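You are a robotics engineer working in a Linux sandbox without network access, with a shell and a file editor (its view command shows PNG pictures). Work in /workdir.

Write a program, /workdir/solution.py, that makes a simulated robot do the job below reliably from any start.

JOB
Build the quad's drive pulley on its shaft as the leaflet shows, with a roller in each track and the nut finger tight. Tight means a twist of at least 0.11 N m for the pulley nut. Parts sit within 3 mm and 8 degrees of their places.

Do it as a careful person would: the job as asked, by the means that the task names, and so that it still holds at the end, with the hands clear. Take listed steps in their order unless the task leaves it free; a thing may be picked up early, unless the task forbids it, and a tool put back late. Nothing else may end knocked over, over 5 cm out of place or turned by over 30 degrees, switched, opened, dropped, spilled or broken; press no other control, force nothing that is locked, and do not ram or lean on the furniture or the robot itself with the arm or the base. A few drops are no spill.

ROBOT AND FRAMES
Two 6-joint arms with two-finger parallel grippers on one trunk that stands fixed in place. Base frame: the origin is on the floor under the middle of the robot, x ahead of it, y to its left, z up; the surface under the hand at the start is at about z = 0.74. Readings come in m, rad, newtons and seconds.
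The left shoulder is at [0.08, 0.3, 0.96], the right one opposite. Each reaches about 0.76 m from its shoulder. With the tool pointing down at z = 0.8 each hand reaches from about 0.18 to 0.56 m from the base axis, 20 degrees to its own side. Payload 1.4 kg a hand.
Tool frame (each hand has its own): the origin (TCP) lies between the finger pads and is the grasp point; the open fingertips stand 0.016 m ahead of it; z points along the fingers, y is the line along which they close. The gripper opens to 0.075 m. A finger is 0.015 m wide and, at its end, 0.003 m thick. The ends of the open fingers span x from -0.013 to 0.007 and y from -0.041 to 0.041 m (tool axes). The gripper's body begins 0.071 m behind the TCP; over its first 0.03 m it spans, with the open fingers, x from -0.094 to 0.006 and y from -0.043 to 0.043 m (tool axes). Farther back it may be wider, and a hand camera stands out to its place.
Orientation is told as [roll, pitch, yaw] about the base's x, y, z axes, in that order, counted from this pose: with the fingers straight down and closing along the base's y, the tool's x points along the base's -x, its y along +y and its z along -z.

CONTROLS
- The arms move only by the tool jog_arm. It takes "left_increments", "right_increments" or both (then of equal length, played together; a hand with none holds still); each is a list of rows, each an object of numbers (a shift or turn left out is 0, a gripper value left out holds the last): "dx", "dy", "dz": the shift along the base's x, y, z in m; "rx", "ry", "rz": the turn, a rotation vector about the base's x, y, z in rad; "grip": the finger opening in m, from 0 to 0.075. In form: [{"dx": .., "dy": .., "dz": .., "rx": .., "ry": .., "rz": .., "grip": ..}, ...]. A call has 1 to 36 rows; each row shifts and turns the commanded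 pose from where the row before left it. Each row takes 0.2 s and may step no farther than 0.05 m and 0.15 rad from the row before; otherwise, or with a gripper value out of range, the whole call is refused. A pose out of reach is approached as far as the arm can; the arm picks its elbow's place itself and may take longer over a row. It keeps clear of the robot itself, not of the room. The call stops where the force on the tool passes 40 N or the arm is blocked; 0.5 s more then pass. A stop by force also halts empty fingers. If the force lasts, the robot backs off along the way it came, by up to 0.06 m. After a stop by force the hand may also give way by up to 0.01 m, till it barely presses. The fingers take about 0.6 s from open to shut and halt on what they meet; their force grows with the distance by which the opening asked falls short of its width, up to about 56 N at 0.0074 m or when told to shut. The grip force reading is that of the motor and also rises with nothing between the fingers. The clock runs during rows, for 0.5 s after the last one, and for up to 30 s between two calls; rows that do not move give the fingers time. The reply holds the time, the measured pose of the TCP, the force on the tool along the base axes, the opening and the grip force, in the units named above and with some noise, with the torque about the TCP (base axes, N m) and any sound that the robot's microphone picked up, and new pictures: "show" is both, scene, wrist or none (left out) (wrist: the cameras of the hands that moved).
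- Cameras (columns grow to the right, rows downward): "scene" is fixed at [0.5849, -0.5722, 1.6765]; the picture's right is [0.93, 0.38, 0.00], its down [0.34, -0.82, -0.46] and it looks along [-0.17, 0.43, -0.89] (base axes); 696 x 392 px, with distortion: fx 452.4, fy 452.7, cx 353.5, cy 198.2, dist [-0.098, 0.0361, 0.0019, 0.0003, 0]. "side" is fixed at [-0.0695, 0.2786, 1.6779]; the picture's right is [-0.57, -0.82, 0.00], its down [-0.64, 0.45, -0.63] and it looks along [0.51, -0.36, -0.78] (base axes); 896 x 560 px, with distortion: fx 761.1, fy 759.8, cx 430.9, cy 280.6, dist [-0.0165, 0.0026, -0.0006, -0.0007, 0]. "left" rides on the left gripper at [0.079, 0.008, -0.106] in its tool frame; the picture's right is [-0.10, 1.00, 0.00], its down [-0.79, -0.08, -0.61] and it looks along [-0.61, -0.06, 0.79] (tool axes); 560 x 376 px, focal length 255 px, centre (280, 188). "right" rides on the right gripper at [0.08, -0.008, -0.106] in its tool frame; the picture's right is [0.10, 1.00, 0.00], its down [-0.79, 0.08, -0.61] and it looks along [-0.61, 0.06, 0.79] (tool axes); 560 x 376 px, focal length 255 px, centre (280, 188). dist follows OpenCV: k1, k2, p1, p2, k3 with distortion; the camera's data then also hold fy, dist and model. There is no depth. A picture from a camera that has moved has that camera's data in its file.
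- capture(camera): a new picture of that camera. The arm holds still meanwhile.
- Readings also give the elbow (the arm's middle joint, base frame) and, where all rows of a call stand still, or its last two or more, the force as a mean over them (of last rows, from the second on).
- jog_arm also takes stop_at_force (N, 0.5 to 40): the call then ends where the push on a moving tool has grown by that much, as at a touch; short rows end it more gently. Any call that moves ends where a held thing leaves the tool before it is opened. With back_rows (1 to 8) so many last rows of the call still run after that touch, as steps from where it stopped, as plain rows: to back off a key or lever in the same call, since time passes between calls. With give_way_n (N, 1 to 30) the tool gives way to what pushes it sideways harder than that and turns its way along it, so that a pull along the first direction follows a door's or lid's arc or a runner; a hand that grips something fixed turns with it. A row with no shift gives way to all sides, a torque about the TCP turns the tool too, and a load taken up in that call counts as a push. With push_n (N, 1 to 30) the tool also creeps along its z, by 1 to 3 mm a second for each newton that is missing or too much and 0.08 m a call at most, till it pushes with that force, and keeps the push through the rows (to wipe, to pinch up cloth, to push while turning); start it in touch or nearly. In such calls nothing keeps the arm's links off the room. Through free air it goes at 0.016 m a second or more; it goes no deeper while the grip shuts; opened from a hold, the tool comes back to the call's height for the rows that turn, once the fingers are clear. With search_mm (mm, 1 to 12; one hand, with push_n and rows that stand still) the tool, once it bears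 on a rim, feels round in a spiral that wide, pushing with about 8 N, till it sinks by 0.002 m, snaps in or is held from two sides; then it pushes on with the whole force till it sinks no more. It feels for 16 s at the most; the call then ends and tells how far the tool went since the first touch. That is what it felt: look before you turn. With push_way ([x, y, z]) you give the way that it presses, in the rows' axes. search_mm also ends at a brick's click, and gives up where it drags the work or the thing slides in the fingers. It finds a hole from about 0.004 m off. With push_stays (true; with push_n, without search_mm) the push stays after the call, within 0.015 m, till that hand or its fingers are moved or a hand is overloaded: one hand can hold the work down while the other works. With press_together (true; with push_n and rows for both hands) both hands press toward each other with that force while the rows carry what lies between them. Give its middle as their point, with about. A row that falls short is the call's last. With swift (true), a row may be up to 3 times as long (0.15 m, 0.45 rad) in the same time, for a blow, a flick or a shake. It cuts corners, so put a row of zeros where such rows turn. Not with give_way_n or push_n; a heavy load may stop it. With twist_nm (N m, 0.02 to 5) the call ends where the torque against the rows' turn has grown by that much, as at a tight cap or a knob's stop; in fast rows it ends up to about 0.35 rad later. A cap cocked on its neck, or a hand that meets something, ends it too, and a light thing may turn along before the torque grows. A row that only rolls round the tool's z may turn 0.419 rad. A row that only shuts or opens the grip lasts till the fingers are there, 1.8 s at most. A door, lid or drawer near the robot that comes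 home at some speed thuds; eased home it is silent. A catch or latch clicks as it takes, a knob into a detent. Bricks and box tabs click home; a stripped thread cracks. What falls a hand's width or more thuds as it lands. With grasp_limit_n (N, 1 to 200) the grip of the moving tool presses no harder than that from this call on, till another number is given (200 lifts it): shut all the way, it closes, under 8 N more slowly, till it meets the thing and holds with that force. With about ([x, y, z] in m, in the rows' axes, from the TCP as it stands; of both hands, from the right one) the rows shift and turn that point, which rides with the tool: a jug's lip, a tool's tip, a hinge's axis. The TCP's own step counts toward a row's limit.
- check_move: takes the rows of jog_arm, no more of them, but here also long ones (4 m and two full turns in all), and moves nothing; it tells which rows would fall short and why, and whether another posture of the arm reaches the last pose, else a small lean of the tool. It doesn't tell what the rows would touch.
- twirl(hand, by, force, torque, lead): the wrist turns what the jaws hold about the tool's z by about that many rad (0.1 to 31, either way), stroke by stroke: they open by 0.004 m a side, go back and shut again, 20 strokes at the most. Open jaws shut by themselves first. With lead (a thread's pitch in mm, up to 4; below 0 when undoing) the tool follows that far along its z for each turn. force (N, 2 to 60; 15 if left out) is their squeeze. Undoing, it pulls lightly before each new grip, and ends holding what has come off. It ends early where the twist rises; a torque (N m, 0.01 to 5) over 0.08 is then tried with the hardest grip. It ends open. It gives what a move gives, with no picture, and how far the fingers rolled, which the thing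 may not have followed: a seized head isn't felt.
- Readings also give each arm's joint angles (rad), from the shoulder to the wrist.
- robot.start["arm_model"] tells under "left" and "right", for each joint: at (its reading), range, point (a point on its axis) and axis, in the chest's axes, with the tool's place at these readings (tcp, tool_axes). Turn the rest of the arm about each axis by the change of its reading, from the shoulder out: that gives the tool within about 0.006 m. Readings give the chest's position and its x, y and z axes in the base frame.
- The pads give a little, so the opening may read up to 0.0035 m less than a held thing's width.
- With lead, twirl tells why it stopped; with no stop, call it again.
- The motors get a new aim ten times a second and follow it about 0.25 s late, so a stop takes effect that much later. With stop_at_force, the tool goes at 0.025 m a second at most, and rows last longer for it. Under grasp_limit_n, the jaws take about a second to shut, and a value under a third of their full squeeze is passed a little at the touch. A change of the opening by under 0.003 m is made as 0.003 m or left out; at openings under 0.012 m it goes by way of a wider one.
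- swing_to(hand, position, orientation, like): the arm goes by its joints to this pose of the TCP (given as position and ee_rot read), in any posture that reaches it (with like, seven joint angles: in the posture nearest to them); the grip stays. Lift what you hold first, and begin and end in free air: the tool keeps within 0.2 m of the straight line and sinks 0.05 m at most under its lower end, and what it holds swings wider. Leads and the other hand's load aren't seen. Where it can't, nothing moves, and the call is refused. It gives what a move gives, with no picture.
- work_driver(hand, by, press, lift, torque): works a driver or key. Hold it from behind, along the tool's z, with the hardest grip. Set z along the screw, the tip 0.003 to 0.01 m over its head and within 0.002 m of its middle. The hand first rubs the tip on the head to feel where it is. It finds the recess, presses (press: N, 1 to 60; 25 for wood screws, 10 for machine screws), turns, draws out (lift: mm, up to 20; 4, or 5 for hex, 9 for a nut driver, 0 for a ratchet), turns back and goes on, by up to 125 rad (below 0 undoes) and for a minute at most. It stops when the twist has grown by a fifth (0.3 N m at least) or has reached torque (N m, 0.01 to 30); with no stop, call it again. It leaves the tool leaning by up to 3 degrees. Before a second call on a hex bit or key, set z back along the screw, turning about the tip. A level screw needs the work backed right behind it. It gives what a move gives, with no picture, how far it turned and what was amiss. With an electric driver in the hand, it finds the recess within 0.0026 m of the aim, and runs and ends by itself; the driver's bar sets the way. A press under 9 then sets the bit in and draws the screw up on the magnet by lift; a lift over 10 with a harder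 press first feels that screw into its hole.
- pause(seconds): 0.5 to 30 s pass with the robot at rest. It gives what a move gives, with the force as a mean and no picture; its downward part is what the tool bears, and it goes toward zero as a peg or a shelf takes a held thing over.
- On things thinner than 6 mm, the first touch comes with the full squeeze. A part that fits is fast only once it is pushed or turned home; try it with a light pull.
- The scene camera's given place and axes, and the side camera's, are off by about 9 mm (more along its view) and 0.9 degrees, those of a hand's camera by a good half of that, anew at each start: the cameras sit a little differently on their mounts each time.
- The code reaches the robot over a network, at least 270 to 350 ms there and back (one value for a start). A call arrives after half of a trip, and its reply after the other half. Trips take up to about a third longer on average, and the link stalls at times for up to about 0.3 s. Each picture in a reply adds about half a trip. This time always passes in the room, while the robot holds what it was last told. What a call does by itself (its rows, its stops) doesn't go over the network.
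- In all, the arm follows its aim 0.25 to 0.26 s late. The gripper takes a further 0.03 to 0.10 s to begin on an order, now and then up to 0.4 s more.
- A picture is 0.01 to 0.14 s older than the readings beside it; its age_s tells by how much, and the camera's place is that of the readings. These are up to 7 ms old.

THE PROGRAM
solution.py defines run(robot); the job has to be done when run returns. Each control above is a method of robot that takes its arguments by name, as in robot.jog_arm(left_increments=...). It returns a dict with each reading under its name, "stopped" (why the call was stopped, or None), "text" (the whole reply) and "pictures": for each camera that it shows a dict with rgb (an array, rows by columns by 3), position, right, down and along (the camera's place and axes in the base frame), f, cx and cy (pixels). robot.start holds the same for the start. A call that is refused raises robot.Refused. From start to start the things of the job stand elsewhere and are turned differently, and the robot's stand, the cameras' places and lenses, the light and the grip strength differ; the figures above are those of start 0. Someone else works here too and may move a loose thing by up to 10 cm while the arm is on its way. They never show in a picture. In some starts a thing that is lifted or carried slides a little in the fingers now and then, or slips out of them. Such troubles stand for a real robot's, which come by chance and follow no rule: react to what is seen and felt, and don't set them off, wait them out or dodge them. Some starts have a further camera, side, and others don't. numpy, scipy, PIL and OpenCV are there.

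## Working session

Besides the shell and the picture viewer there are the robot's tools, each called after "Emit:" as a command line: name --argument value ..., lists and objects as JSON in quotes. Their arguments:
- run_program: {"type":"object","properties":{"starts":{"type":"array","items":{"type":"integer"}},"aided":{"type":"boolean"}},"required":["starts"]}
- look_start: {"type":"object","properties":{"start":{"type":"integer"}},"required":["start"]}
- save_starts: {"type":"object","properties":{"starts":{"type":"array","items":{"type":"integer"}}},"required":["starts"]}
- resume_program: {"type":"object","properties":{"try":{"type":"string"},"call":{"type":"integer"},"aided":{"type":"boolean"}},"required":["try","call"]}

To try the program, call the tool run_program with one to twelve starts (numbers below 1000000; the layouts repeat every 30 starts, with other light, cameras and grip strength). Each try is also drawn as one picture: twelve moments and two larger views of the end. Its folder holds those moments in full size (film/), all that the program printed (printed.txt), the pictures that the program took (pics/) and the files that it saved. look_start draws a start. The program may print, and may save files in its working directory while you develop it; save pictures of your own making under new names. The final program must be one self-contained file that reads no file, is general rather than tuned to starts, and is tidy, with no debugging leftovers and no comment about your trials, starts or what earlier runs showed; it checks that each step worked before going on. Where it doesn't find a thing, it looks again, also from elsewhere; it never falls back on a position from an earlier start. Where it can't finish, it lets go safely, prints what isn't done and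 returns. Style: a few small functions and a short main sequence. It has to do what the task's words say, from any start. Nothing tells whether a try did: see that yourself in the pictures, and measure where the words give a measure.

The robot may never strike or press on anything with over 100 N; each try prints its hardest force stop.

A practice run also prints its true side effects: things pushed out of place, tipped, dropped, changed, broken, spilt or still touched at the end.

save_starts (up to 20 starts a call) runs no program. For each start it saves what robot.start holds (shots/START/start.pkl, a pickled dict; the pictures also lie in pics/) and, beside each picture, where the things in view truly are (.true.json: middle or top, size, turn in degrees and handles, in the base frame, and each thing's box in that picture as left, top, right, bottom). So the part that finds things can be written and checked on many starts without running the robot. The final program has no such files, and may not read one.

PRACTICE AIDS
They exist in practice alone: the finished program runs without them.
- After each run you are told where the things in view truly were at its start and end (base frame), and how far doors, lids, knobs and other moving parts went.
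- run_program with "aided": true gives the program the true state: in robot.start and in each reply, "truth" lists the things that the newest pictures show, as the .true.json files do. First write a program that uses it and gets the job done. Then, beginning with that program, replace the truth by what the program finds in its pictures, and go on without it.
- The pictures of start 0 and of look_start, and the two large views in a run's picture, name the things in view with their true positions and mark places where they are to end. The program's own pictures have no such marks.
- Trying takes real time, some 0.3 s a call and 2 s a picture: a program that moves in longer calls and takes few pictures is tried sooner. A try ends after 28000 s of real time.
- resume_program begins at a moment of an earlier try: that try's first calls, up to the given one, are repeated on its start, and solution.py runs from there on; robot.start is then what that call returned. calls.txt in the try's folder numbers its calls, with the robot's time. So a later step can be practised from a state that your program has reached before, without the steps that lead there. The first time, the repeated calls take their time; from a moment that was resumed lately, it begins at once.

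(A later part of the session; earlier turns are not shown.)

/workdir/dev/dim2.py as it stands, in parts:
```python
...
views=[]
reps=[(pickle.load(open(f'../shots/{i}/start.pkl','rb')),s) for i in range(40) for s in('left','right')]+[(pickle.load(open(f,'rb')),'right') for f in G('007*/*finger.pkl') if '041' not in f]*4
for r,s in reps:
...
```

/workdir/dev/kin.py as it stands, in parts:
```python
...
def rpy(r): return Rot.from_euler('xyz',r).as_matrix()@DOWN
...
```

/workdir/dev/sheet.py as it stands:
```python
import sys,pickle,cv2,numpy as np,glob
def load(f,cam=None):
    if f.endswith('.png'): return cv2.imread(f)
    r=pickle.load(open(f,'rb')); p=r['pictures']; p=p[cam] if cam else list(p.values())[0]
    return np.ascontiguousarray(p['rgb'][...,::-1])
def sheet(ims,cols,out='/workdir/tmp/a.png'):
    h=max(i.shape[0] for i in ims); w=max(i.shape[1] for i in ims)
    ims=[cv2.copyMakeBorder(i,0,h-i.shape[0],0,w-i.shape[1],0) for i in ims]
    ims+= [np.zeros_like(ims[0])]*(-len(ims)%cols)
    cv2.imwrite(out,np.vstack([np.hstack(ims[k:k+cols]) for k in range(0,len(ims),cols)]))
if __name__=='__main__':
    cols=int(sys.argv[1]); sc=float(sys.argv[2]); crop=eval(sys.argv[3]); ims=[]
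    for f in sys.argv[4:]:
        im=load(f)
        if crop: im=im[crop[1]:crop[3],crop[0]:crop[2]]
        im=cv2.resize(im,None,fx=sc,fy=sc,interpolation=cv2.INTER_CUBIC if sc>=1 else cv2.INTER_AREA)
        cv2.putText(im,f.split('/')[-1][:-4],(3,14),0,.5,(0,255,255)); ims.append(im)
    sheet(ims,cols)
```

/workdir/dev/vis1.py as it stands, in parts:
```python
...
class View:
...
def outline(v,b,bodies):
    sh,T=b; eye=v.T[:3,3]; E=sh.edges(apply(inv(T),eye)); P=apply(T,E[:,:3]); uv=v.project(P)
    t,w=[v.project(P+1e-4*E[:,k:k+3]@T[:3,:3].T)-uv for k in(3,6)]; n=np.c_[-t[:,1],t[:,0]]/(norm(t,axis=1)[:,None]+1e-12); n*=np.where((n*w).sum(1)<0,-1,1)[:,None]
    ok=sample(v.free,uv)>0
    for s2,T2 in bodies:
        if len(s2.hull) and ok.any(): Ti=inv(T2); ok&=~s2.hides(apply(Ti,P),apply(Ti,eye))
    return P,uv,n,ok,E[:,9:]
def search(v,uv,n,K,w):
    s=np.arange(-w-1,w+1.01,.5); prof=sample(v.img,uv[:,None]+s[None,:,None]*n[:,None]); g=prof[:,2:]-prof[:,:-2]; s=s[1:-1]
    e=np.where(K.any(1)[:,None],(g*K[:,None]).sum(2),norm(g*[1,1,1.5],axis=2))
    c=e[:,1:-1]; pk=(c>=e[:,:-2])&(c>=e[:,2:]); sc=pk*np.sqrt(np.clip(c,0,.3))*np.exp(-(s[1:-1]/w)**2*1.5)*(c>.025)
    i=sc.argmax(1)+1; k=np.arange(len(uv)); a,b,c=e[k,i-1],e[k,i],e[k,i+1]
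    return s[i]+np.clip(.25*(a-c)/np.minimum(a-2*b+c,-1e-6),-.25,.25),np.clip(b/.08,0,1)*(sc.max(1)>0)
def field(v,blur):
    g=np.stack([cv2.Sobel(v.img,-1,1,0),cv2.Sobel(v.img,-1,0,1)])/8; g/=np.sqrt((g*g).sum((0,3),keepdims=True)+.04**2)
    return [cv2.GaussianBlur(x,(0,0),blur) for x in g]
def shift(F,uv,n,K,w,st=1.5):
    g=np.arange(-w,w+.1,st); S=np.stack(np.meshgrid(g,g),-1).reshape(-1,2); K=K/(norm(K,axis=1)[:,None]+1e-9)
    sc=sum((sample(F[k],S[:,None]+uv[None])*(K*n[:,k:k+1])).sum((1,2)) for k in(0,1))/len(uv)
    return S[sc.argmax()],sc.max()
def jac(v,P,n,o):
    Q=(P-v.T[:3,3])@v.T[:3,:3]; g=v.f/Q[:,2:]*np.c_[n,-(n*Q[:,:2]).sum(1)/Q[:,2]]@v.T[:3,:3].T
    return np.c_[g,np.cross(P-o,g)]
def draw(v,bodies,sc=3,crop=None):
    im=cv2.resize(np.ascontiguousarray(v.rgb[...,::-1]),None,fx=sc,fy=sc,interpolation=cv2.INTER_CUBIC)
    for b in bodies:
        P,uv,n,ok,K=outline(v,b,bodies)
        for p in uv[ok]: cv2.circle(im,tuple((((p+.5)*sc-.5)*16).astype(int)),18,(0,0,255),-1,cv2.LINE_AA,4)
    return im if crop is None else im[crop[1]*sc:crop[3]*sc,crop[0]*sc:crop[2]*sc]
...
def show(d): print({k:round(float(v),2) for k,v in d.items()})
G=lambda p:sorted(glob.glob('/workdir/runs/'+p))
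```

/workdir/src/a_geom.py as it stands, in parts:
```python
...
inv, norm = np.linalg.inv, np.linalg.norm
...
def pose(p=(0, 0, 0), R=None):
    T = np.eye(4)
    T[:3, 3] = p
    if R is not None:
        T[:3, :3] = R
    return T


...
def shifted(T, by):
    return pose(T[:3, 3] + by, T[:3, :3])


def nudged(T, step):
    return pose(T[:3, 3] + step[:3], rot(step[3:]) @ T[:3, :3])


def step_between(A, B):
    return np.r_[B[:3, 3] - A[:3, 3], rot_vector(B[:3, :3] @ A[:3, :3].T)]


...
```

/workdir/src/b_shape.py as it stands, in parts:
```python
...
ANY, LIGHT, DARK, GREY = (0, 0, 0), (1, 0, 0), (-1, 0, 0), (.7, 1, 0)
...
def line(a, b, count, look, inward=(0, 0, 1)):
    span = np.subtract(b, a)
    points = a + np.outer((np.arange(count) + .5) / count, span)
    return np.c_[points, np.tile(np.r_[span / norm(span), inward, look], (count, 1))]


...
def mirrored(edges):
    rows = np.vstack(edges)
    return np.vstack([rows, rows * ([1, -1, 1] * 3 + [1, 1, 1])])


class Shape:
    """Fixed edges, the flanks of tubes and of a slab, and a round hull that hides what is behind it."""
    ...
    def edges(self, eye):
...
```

View /workdir/tmp/a.png

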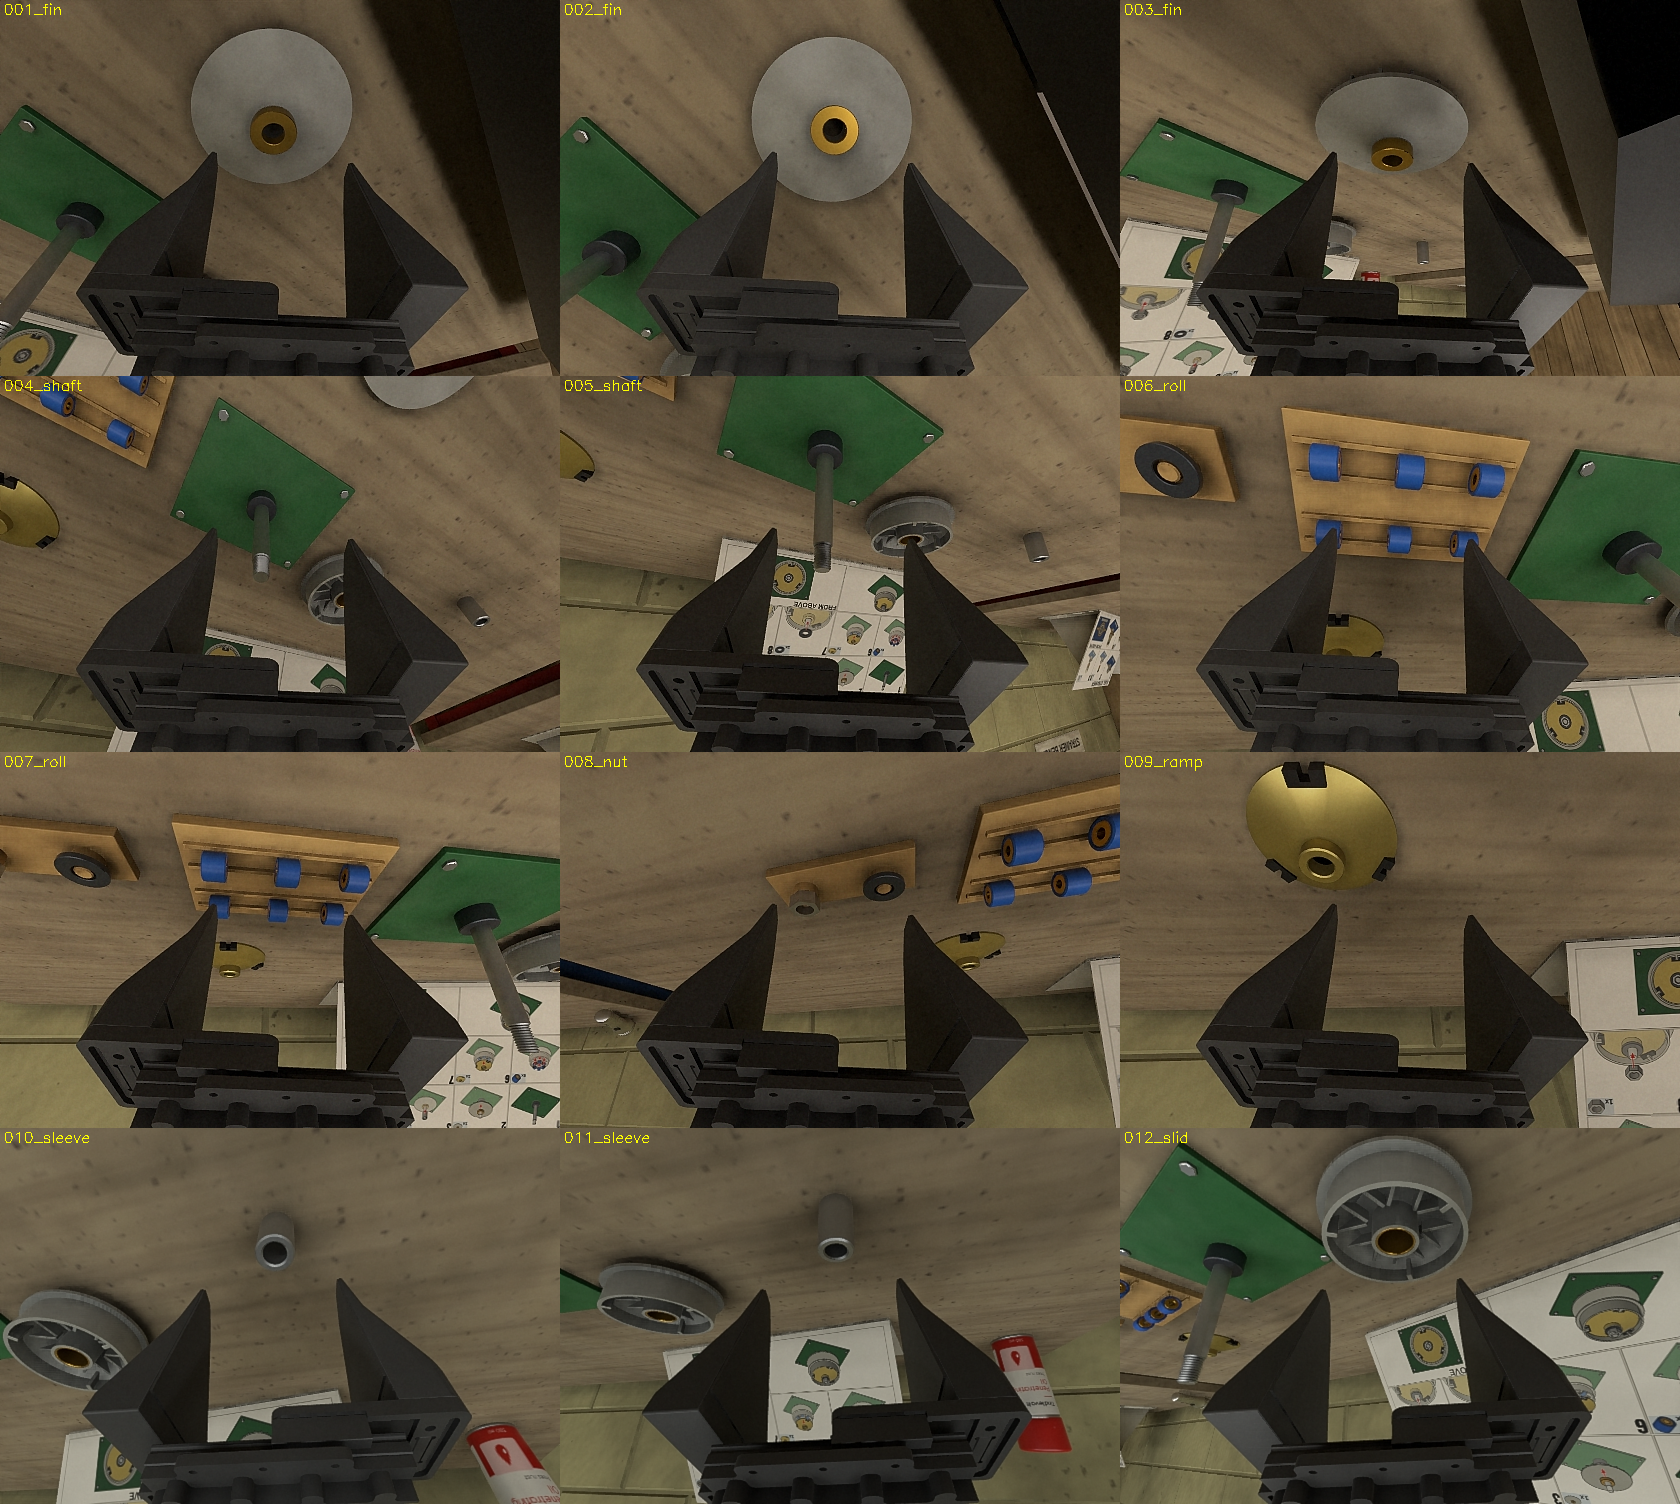

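```bash
cd /workdir/dev && python - <<'E'
import pickle,glob
for f in sorted(glob.glob('../runs/007*/*finger.pkl')):
    r=pickle.load(open(f,'rb')); print(f,r['right_finger_gap'],list(r['pictures']))
r=pickle.load(open('../shots/0/start.pkl','rb')); print(r.keys()); print(r['arm_model']['right']); print({k:v for k,v in r['pictures']['right'].items() if k!='rgb'})
E
python sheet.py 2 1.5 "(40,120,520,376)" ../runs/007_start25/*finger.pkl; ls ../runs/005_start0/film
```

```text
../runs/007_start17/039_finger.pkl 0.075 ['right', 'left']
../runs/007_start17/040_finger.pkl 0.0202 ['right', 'left']
../runs/007_start17/041_finger.pkl 0.0 ['right', 'left']
../runs/007_start17/042_finger.pkl 0.02 ['right', 'left']
../runs/007_start25/039_finger.pkl 0.0749 ['right', 'left']
../runs/007_start25/040_finger.pkl 0.0201 ['right', 'left']
../runs/007_start25/041_finger.pkl 0.0 ['right', 'left']
../runs/007_start25/042_finger.pkl 0.0201 ['right', 'left']
dict_keys(['stopped', 'text', 'time', 'left_position', 'left_ee_rot', 'left_contact_force', 'left_ft_torque', 'left_finger_gap', 'left_gripper_force', 'left_joint angles', 'left_elbow', 'right_position', 'right_ee_rot', 'right_contact_force', 'right_ft_torque', 'right_finger_gap', 'right_gripper_force', 'right_joint angles', 'right_elbow', 'chest position', 'chest axes', 'pictures', 'arm_model'])
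{'at': [-0.1316, -0.07138, 0.0, 1.73643, 1.47707, 1.57481, -0.13823], 'range': [[-2.58309, 3.01942], [-1.53589, 2.05949], [0.0, 0.0], [0.03491, 3.05433], [-1.53589, 1.53589], [0.03491, 3.10669], [-2.05949, 2.05949]], 'point': [[0.06, -0.3, -0.0409], [0.0798, -0.3026, 0.0], [0.0798, -0.3026, 0.0], [0.0612, -0.3001, 0.2633], [0.3086, -0.3329, 0.3], [0.3477, -0.3381, 0.226], [0.3085, -0.333, 0.1907]], 'axis': [[0.0, 0.0, 1.0], [0.1313, 0.9913, 0.0], [0.0, 0.0, 0.0], [0.1313, 0.9913, 0.0], [0.1313, 0.9913, 0.0], [-0.9913, 0.1313, 0.0006], [-0.0011, -0.0038, -1.0]], 'slides': [False, False, False, False, False, False, False], 'tcp': [0.2643, -0.3338, 0.0598], 'tool_axes': [[-1.0, -0.0066, 0.0011], [-0.0066, 1.0, -0.0038], [-0.0011, -0.0038, -1.0]]}
{'position': array([ 0.185 , -0.342 ,  1.1267]), 'right': array([-0.1043,  0.9946, -0.0028]), 'down': array([0.7867, 0.0843, 0.6115]), 'along': array([ 0.6084,  0.0616, -0.7912]), 'f': 255.0, 'cx': 280.0, 'cy': 188.0, 'age_s': 0.023}
00_0s.png
01_12s.png
02_23s.png
03_34s.png
04_46s.png
05_57s.png
06_63s.png
07_73s.png
08_84s.png
09_95s.png
10_106s.png
11_113s.png
```

View /workdir/tmp/a.png

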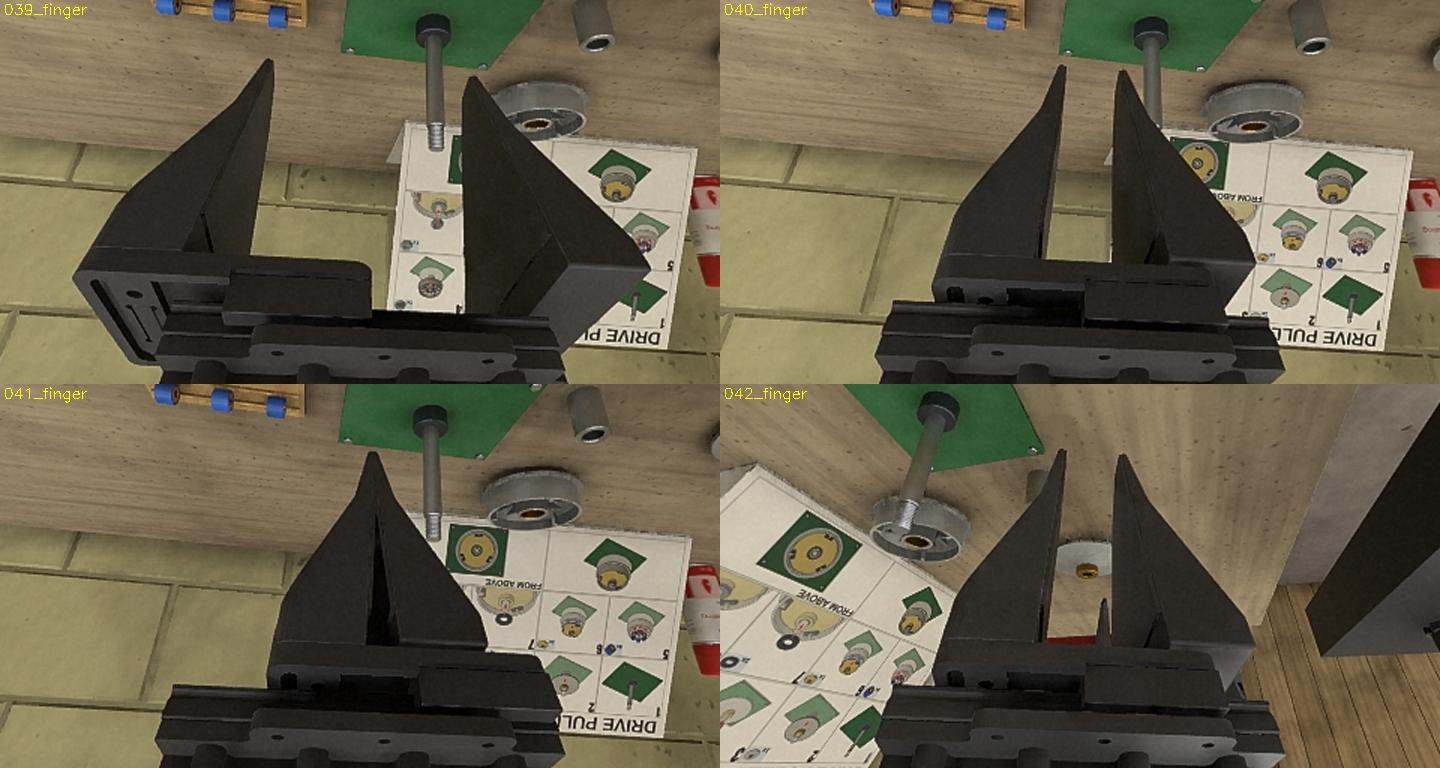

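```bash
cd /workdir/dev && cat > dim3.py <<'E'
from vis1 import *
def fing(d,v):
    A=(d.dx,d.dy,d.dz);E=(d.ex,d.ey,-12);F=(d.fx,d.fy,-42)
    e=[line((d.ax,0,d.az),(d.bx,0,d.bz),4,DARK,(0,1,0)),line((d.bx,0,d.bz),(d.cx,d.cy,-36),16,DARK,(0,1,0)),
       line(A,E,10,DARK,(0,-1,0)),line((d.gx,d.gy,-20),F,12,DARK,(0,-1,0)),line((d.dx,0.3,d.dz),(d.dx,d.dy-.3,d.dz),3,DARK,(-1,0,-1))]
    E=np.vstack(e); E[:,1]+=v.gap*500+d.g; return [(Shape([mirrored([E])]),np.eye(4))]
fd=dict(ax=-6.3,az=12.7,bx=-15.6,bz=3.2,cx=-53.9,cy=2.9,dx=5.9,dy=2.9,dz=15,ex=4.4,ey=9,gx=4,gy=14,fx=3,fy=27,g=0)
views=[]
reps=[(pickle.load(open(f'../shots/{i}/start.pkl','rb')),s) for i in range(40) for s in('left','right')]+[(pickle.load(open(f,'rb')),'right') for f in G('007*/*finger.pkl') if '041' not in f]
for r,s in reps:
    v=View(r['pictures'][s]); v.gap=r[s+'_finger_gap']; v.T=inv(pose(r[s+'_position'],rpy(r[s+'_ee_rot'])))@v.T; v.T0=v.T.copy()
    b=fing(NS(**fd),v); P,uv,n,ok,K=outline(v,b[0],b); s_,sc=shift(field(v,2),uv,n,K,24); v.T=shifted(v.T,-v.T[:3,:2]@s_*.135/255); views.append(v)
def fit(widths,free):
    nv=len(views)-4; n=6*nv+len(free); own=list(range(80))+[80]*3+[81]*3
    for w in widths:
        H=np.zeros((n,n)); g=np.zeros(n); res=[]
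        for i,v in zip(own,views):
            b=fing(NS(**fd),v)[0]; P,uv,nn,ok,K=outline(v,b,[]); r,wt=search(v,uv,nn,K,w); wt=wt/(1+(r/(.25*w))**2)/.5**2*(8 if i>=80 else 1); Jb=jac(v,P,nn,v.T[:3,3])
            cols=[(Jb[:,:3]*(fing(NS(**{**fd,k:fd[k]+.001}),v)[0][0].edges(P[0])[:,:3]-P)).sum(1)/.001 for k in free]
            Jm=np.column_stack([-Jb]+cols); ix=np.r_[6*i:6*i+6,6*nv:n]; H[np.ix_(ix,ix)]+=Jm.T@(wt[:,None]*Jm); g[ix]+=Jm.T@(wt*r); res.append(r[wt>0])
        first=[views[own.index(i)] for i in range(nv)]
        sig=np.r_[np.tile(np.repeat((.004,.008),3),nv),[3.]*len(free)]; e=np.r_[np.ravel([step_between(v.T,v.T0) for v in first]),[0]*len(free)]
        M=np.c_[np.tile(np.eye(6),nv)/nv,np.zeros((6,len(free)))]*1e5
        x=np.linalg.solve(H+np.diag(sig**-2.)+M.T@M,g+e/sig**2+M.T@M@e)
        for i,v in zip(own,views): v.T=nudged(v.T,x[6*i:6*i+6])
        for k,key in enumerate(free): fd[key]+=x[6*nv+k]
    print(np.median(abs(np.concatenate(res))))
for i in(81,82): views[i].T=views[80].T.copy()
for i in(84,85): views[i].T=views[83].T.copy()
fit([10,10,8,8,6,6,4,4,4,3,3,3,2,2,2],[k for k in fd if k!='g']); show(fd)
D=np.array([step_between(v.T0,v.T) for v in views[:80]])*np.repeat([1000,57.3],3); print(D.mean(0).round(2),D.std(0).round(2))
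sheet.sheet([draw(views[i],fing(NS(**fd),views[i]),3,(130,130,430,290)) for i in(3,10,81,85)],2)
E
python dim3.py
```

```text
0.09191786504424779
{'ax': -5.85, 'az': 12.3, 'bx': -16.48, 'bz': 0.77, 'cx': -49.87, 'cy': 2.3, 'dx': 6.4, 'dy': 2.75, 'dz': 14.01, 'ex': 6.52, 'ey': 7.33, 'gx': 6.55, 'gy': 10.44, 'fx': 6.56, 'fy': 19.65, 'g': 0.0}
[-0.04  0.03 -0.07 -0.   -0.01 -0.  ] [4.73 3.42 5.57 0.31 0.28 0.26]
```

View /workdir/tmp/a.png

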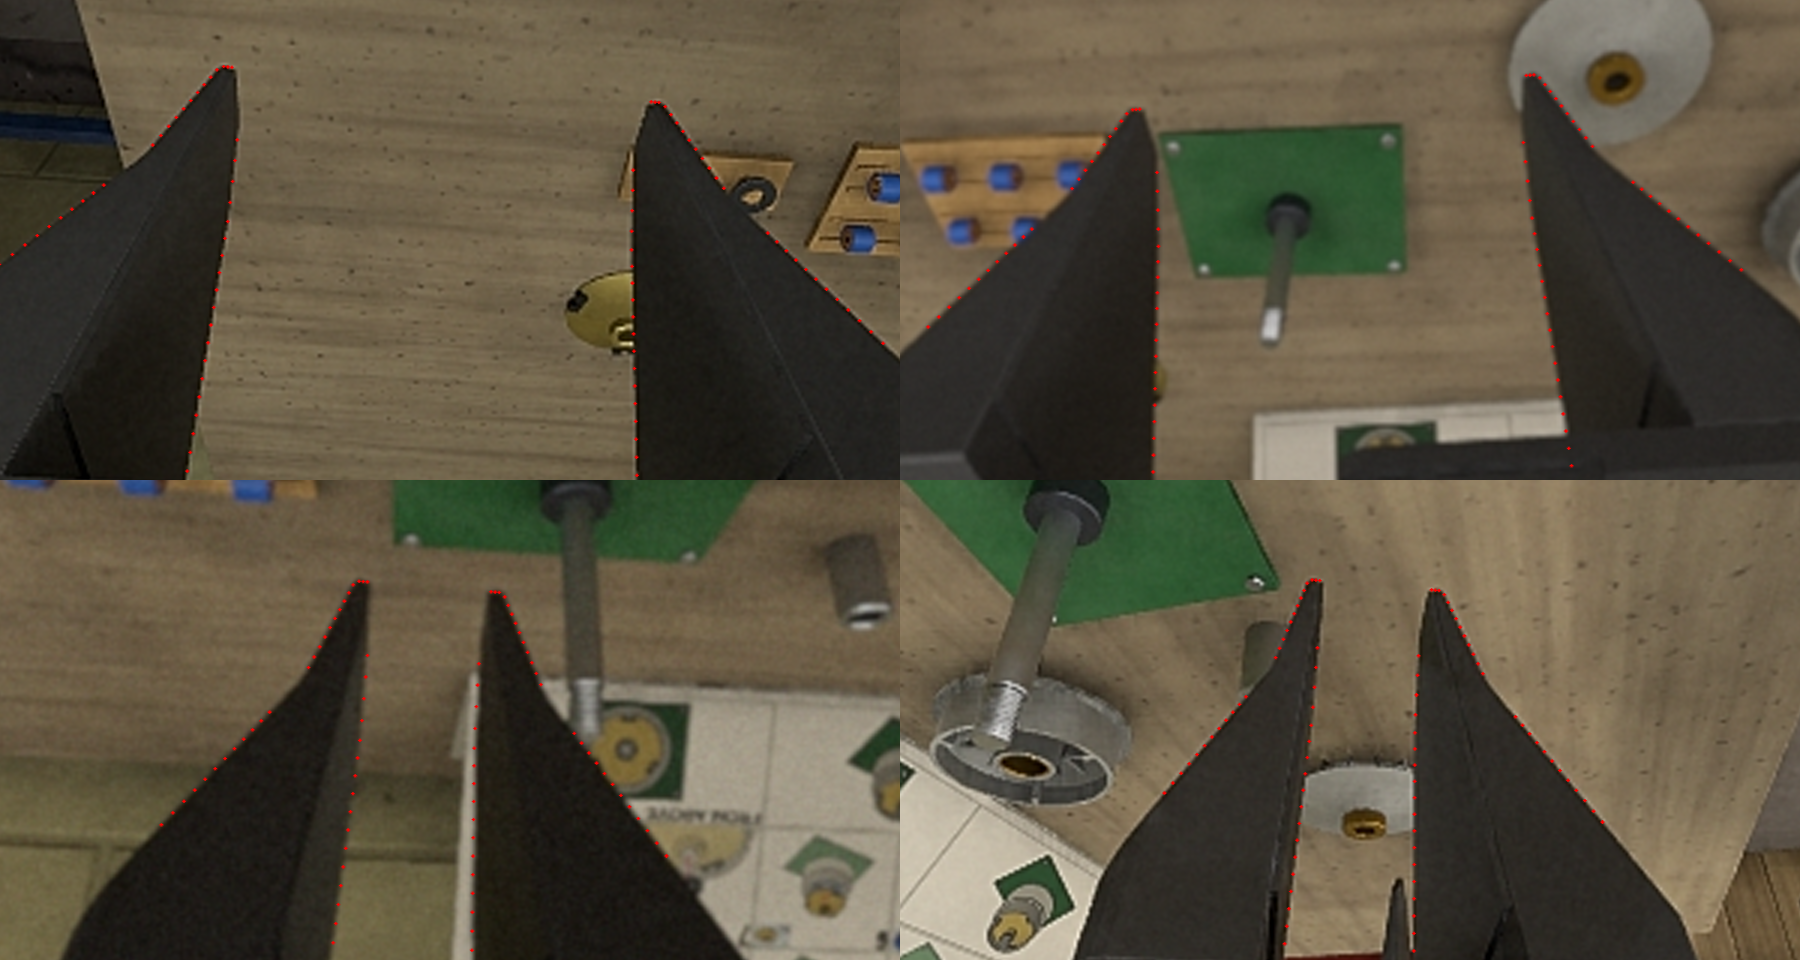

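```bash
cd /workdir/dev && python - <<'E'
import sheet,cv2,glob
def c(f,box,sc):
    im=sheet.load(glob.glob('../runs/'+f)[0])[box[1]:box[3],box[0]:box[2]]; return cv2.resize(im,None,fx=sc,fy=sc,interpolation=cv2.INTER_CUBIC)
sheet.sheet([c('005*/010*',(230,70,320,150),5),c('005*/011*',(230,60,320,140),5),c('005*/006*',(0,45,90,125),5),c('005*/006*',(170,50,260,130),5),
c('005*/008*',(205,100,295,180),5),c('005*/008*',(280,90,370,170),5),c('005*/007*',(300,90,390,170),5),c('005*/005*',(220,130,310,210),5)]+[c(f'006*/0{i}*',(215,60,350,180),10/3) for i in(11,13,15,17)],4)
E
```

```text
(no output)
```

View /workdir/tmp/a.png

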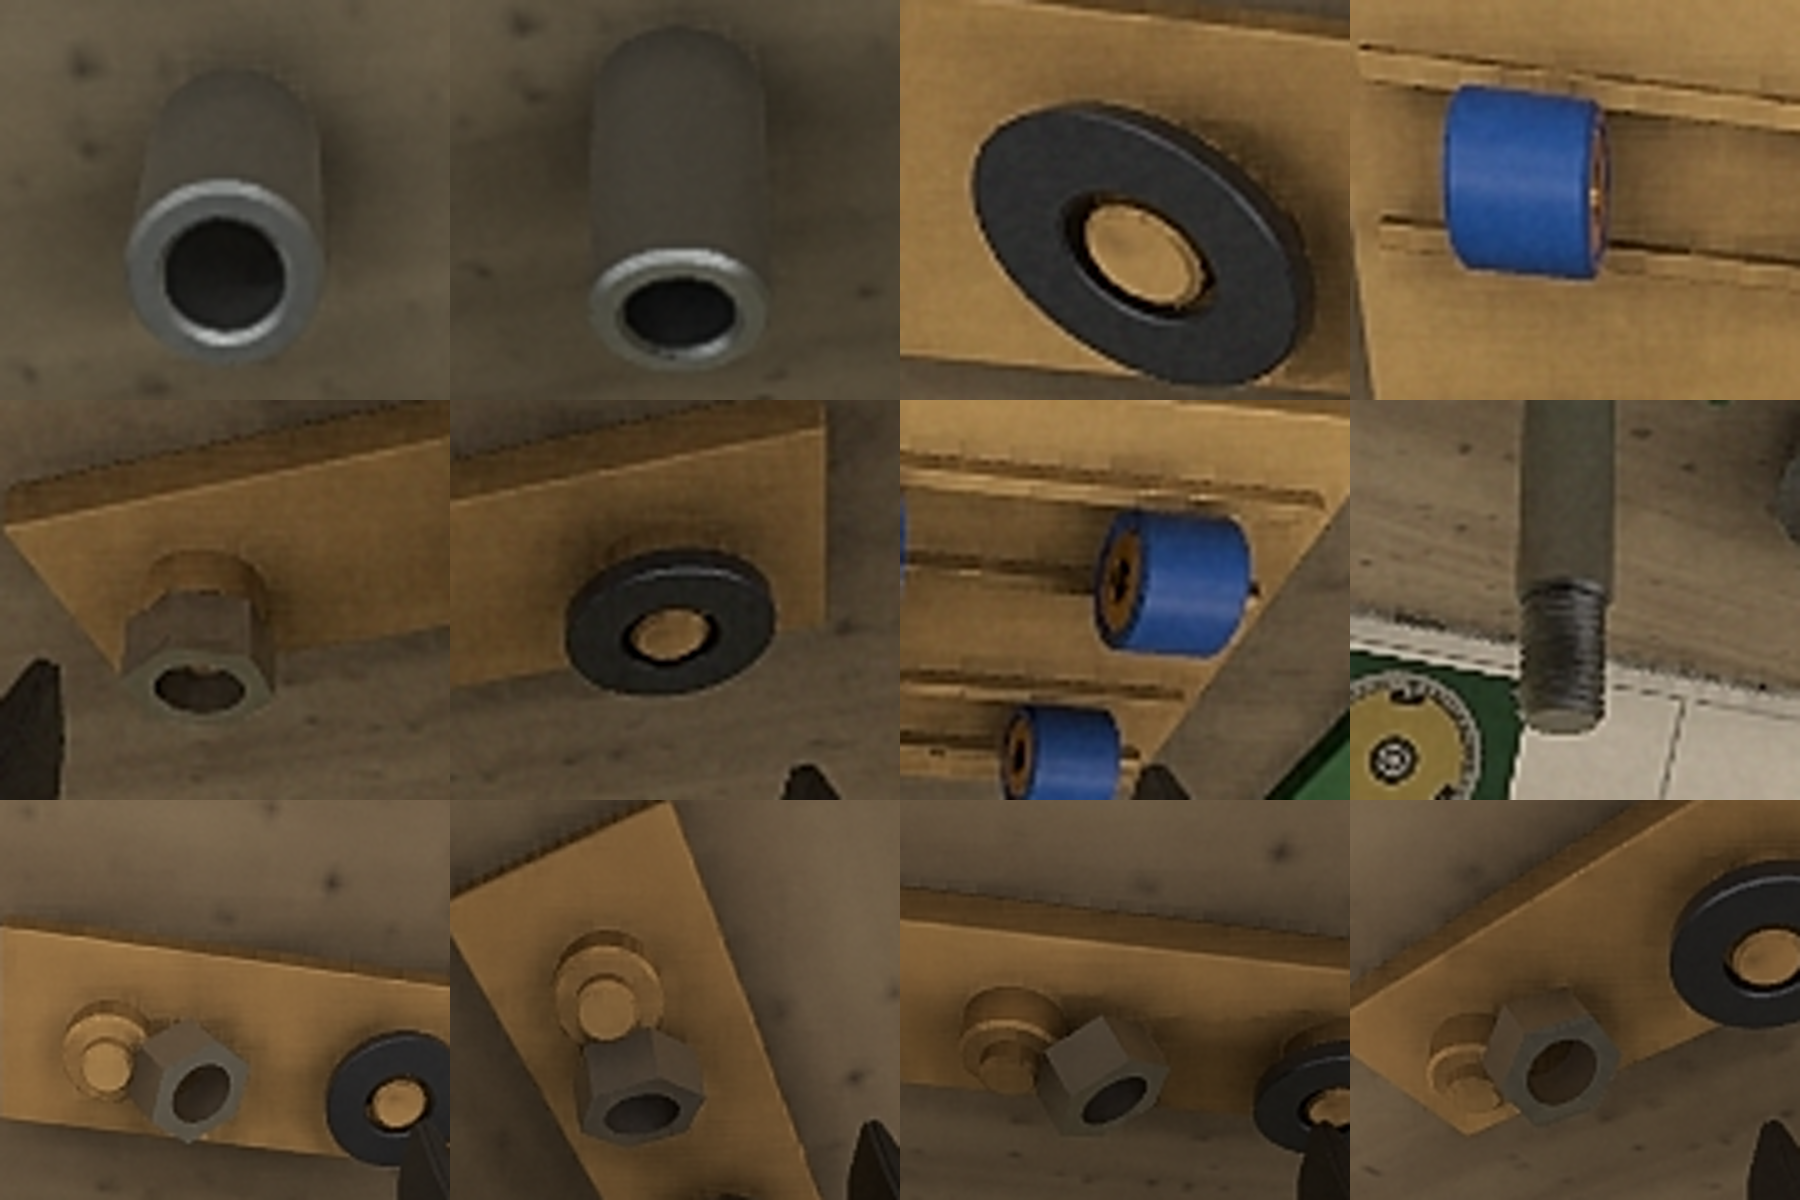

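```bash
cd /workdir/dev && cat > top.py <<'E'
from vis1 import *
ims=[]
for i in range(30):
    r=pickle.load(open(f'../shots/{i}/start.pkl','rb')); p=r['pictures']['scene']
    X,Y=np.meshgrid(np.arange(.95,.2,-.003),np.arange(.55,-.55,-.003),indexing='ij')
    Q=(np.dstack([X,Y,0*X+.74])-p['position'])@np.c_[p['right'],p['down'],p['along']]
    uv=cv2.projectPoints(Q.reshape(-1,3),np.zeros(3),np.zeros(3),np.array([[p['f'],0,p['cx']],[0,p.get('fy',p['f']),p['cy']],[0,0,1.]]),np.array(p.get('dist',[0]*5),float))[0].reshape(*X.shape,2).astype(np.float32)
    im=cv2.remap(np.ascontiguousarray(p['rgb'][...,::-1]),uv[...,0],uv[...,1],1)
    for x in(.6,.7): cv2.line(im,(0,int((.95-x)/.003)),(20,int((.95-x)/.003)),(0,255,255))
    cv2.putText(im,str(i),(3,14),0,.6,(0,255,255),2); ims.append(im)
sheet.sheet(ims,5)
E
python top.py
```

```text
(no output)
```

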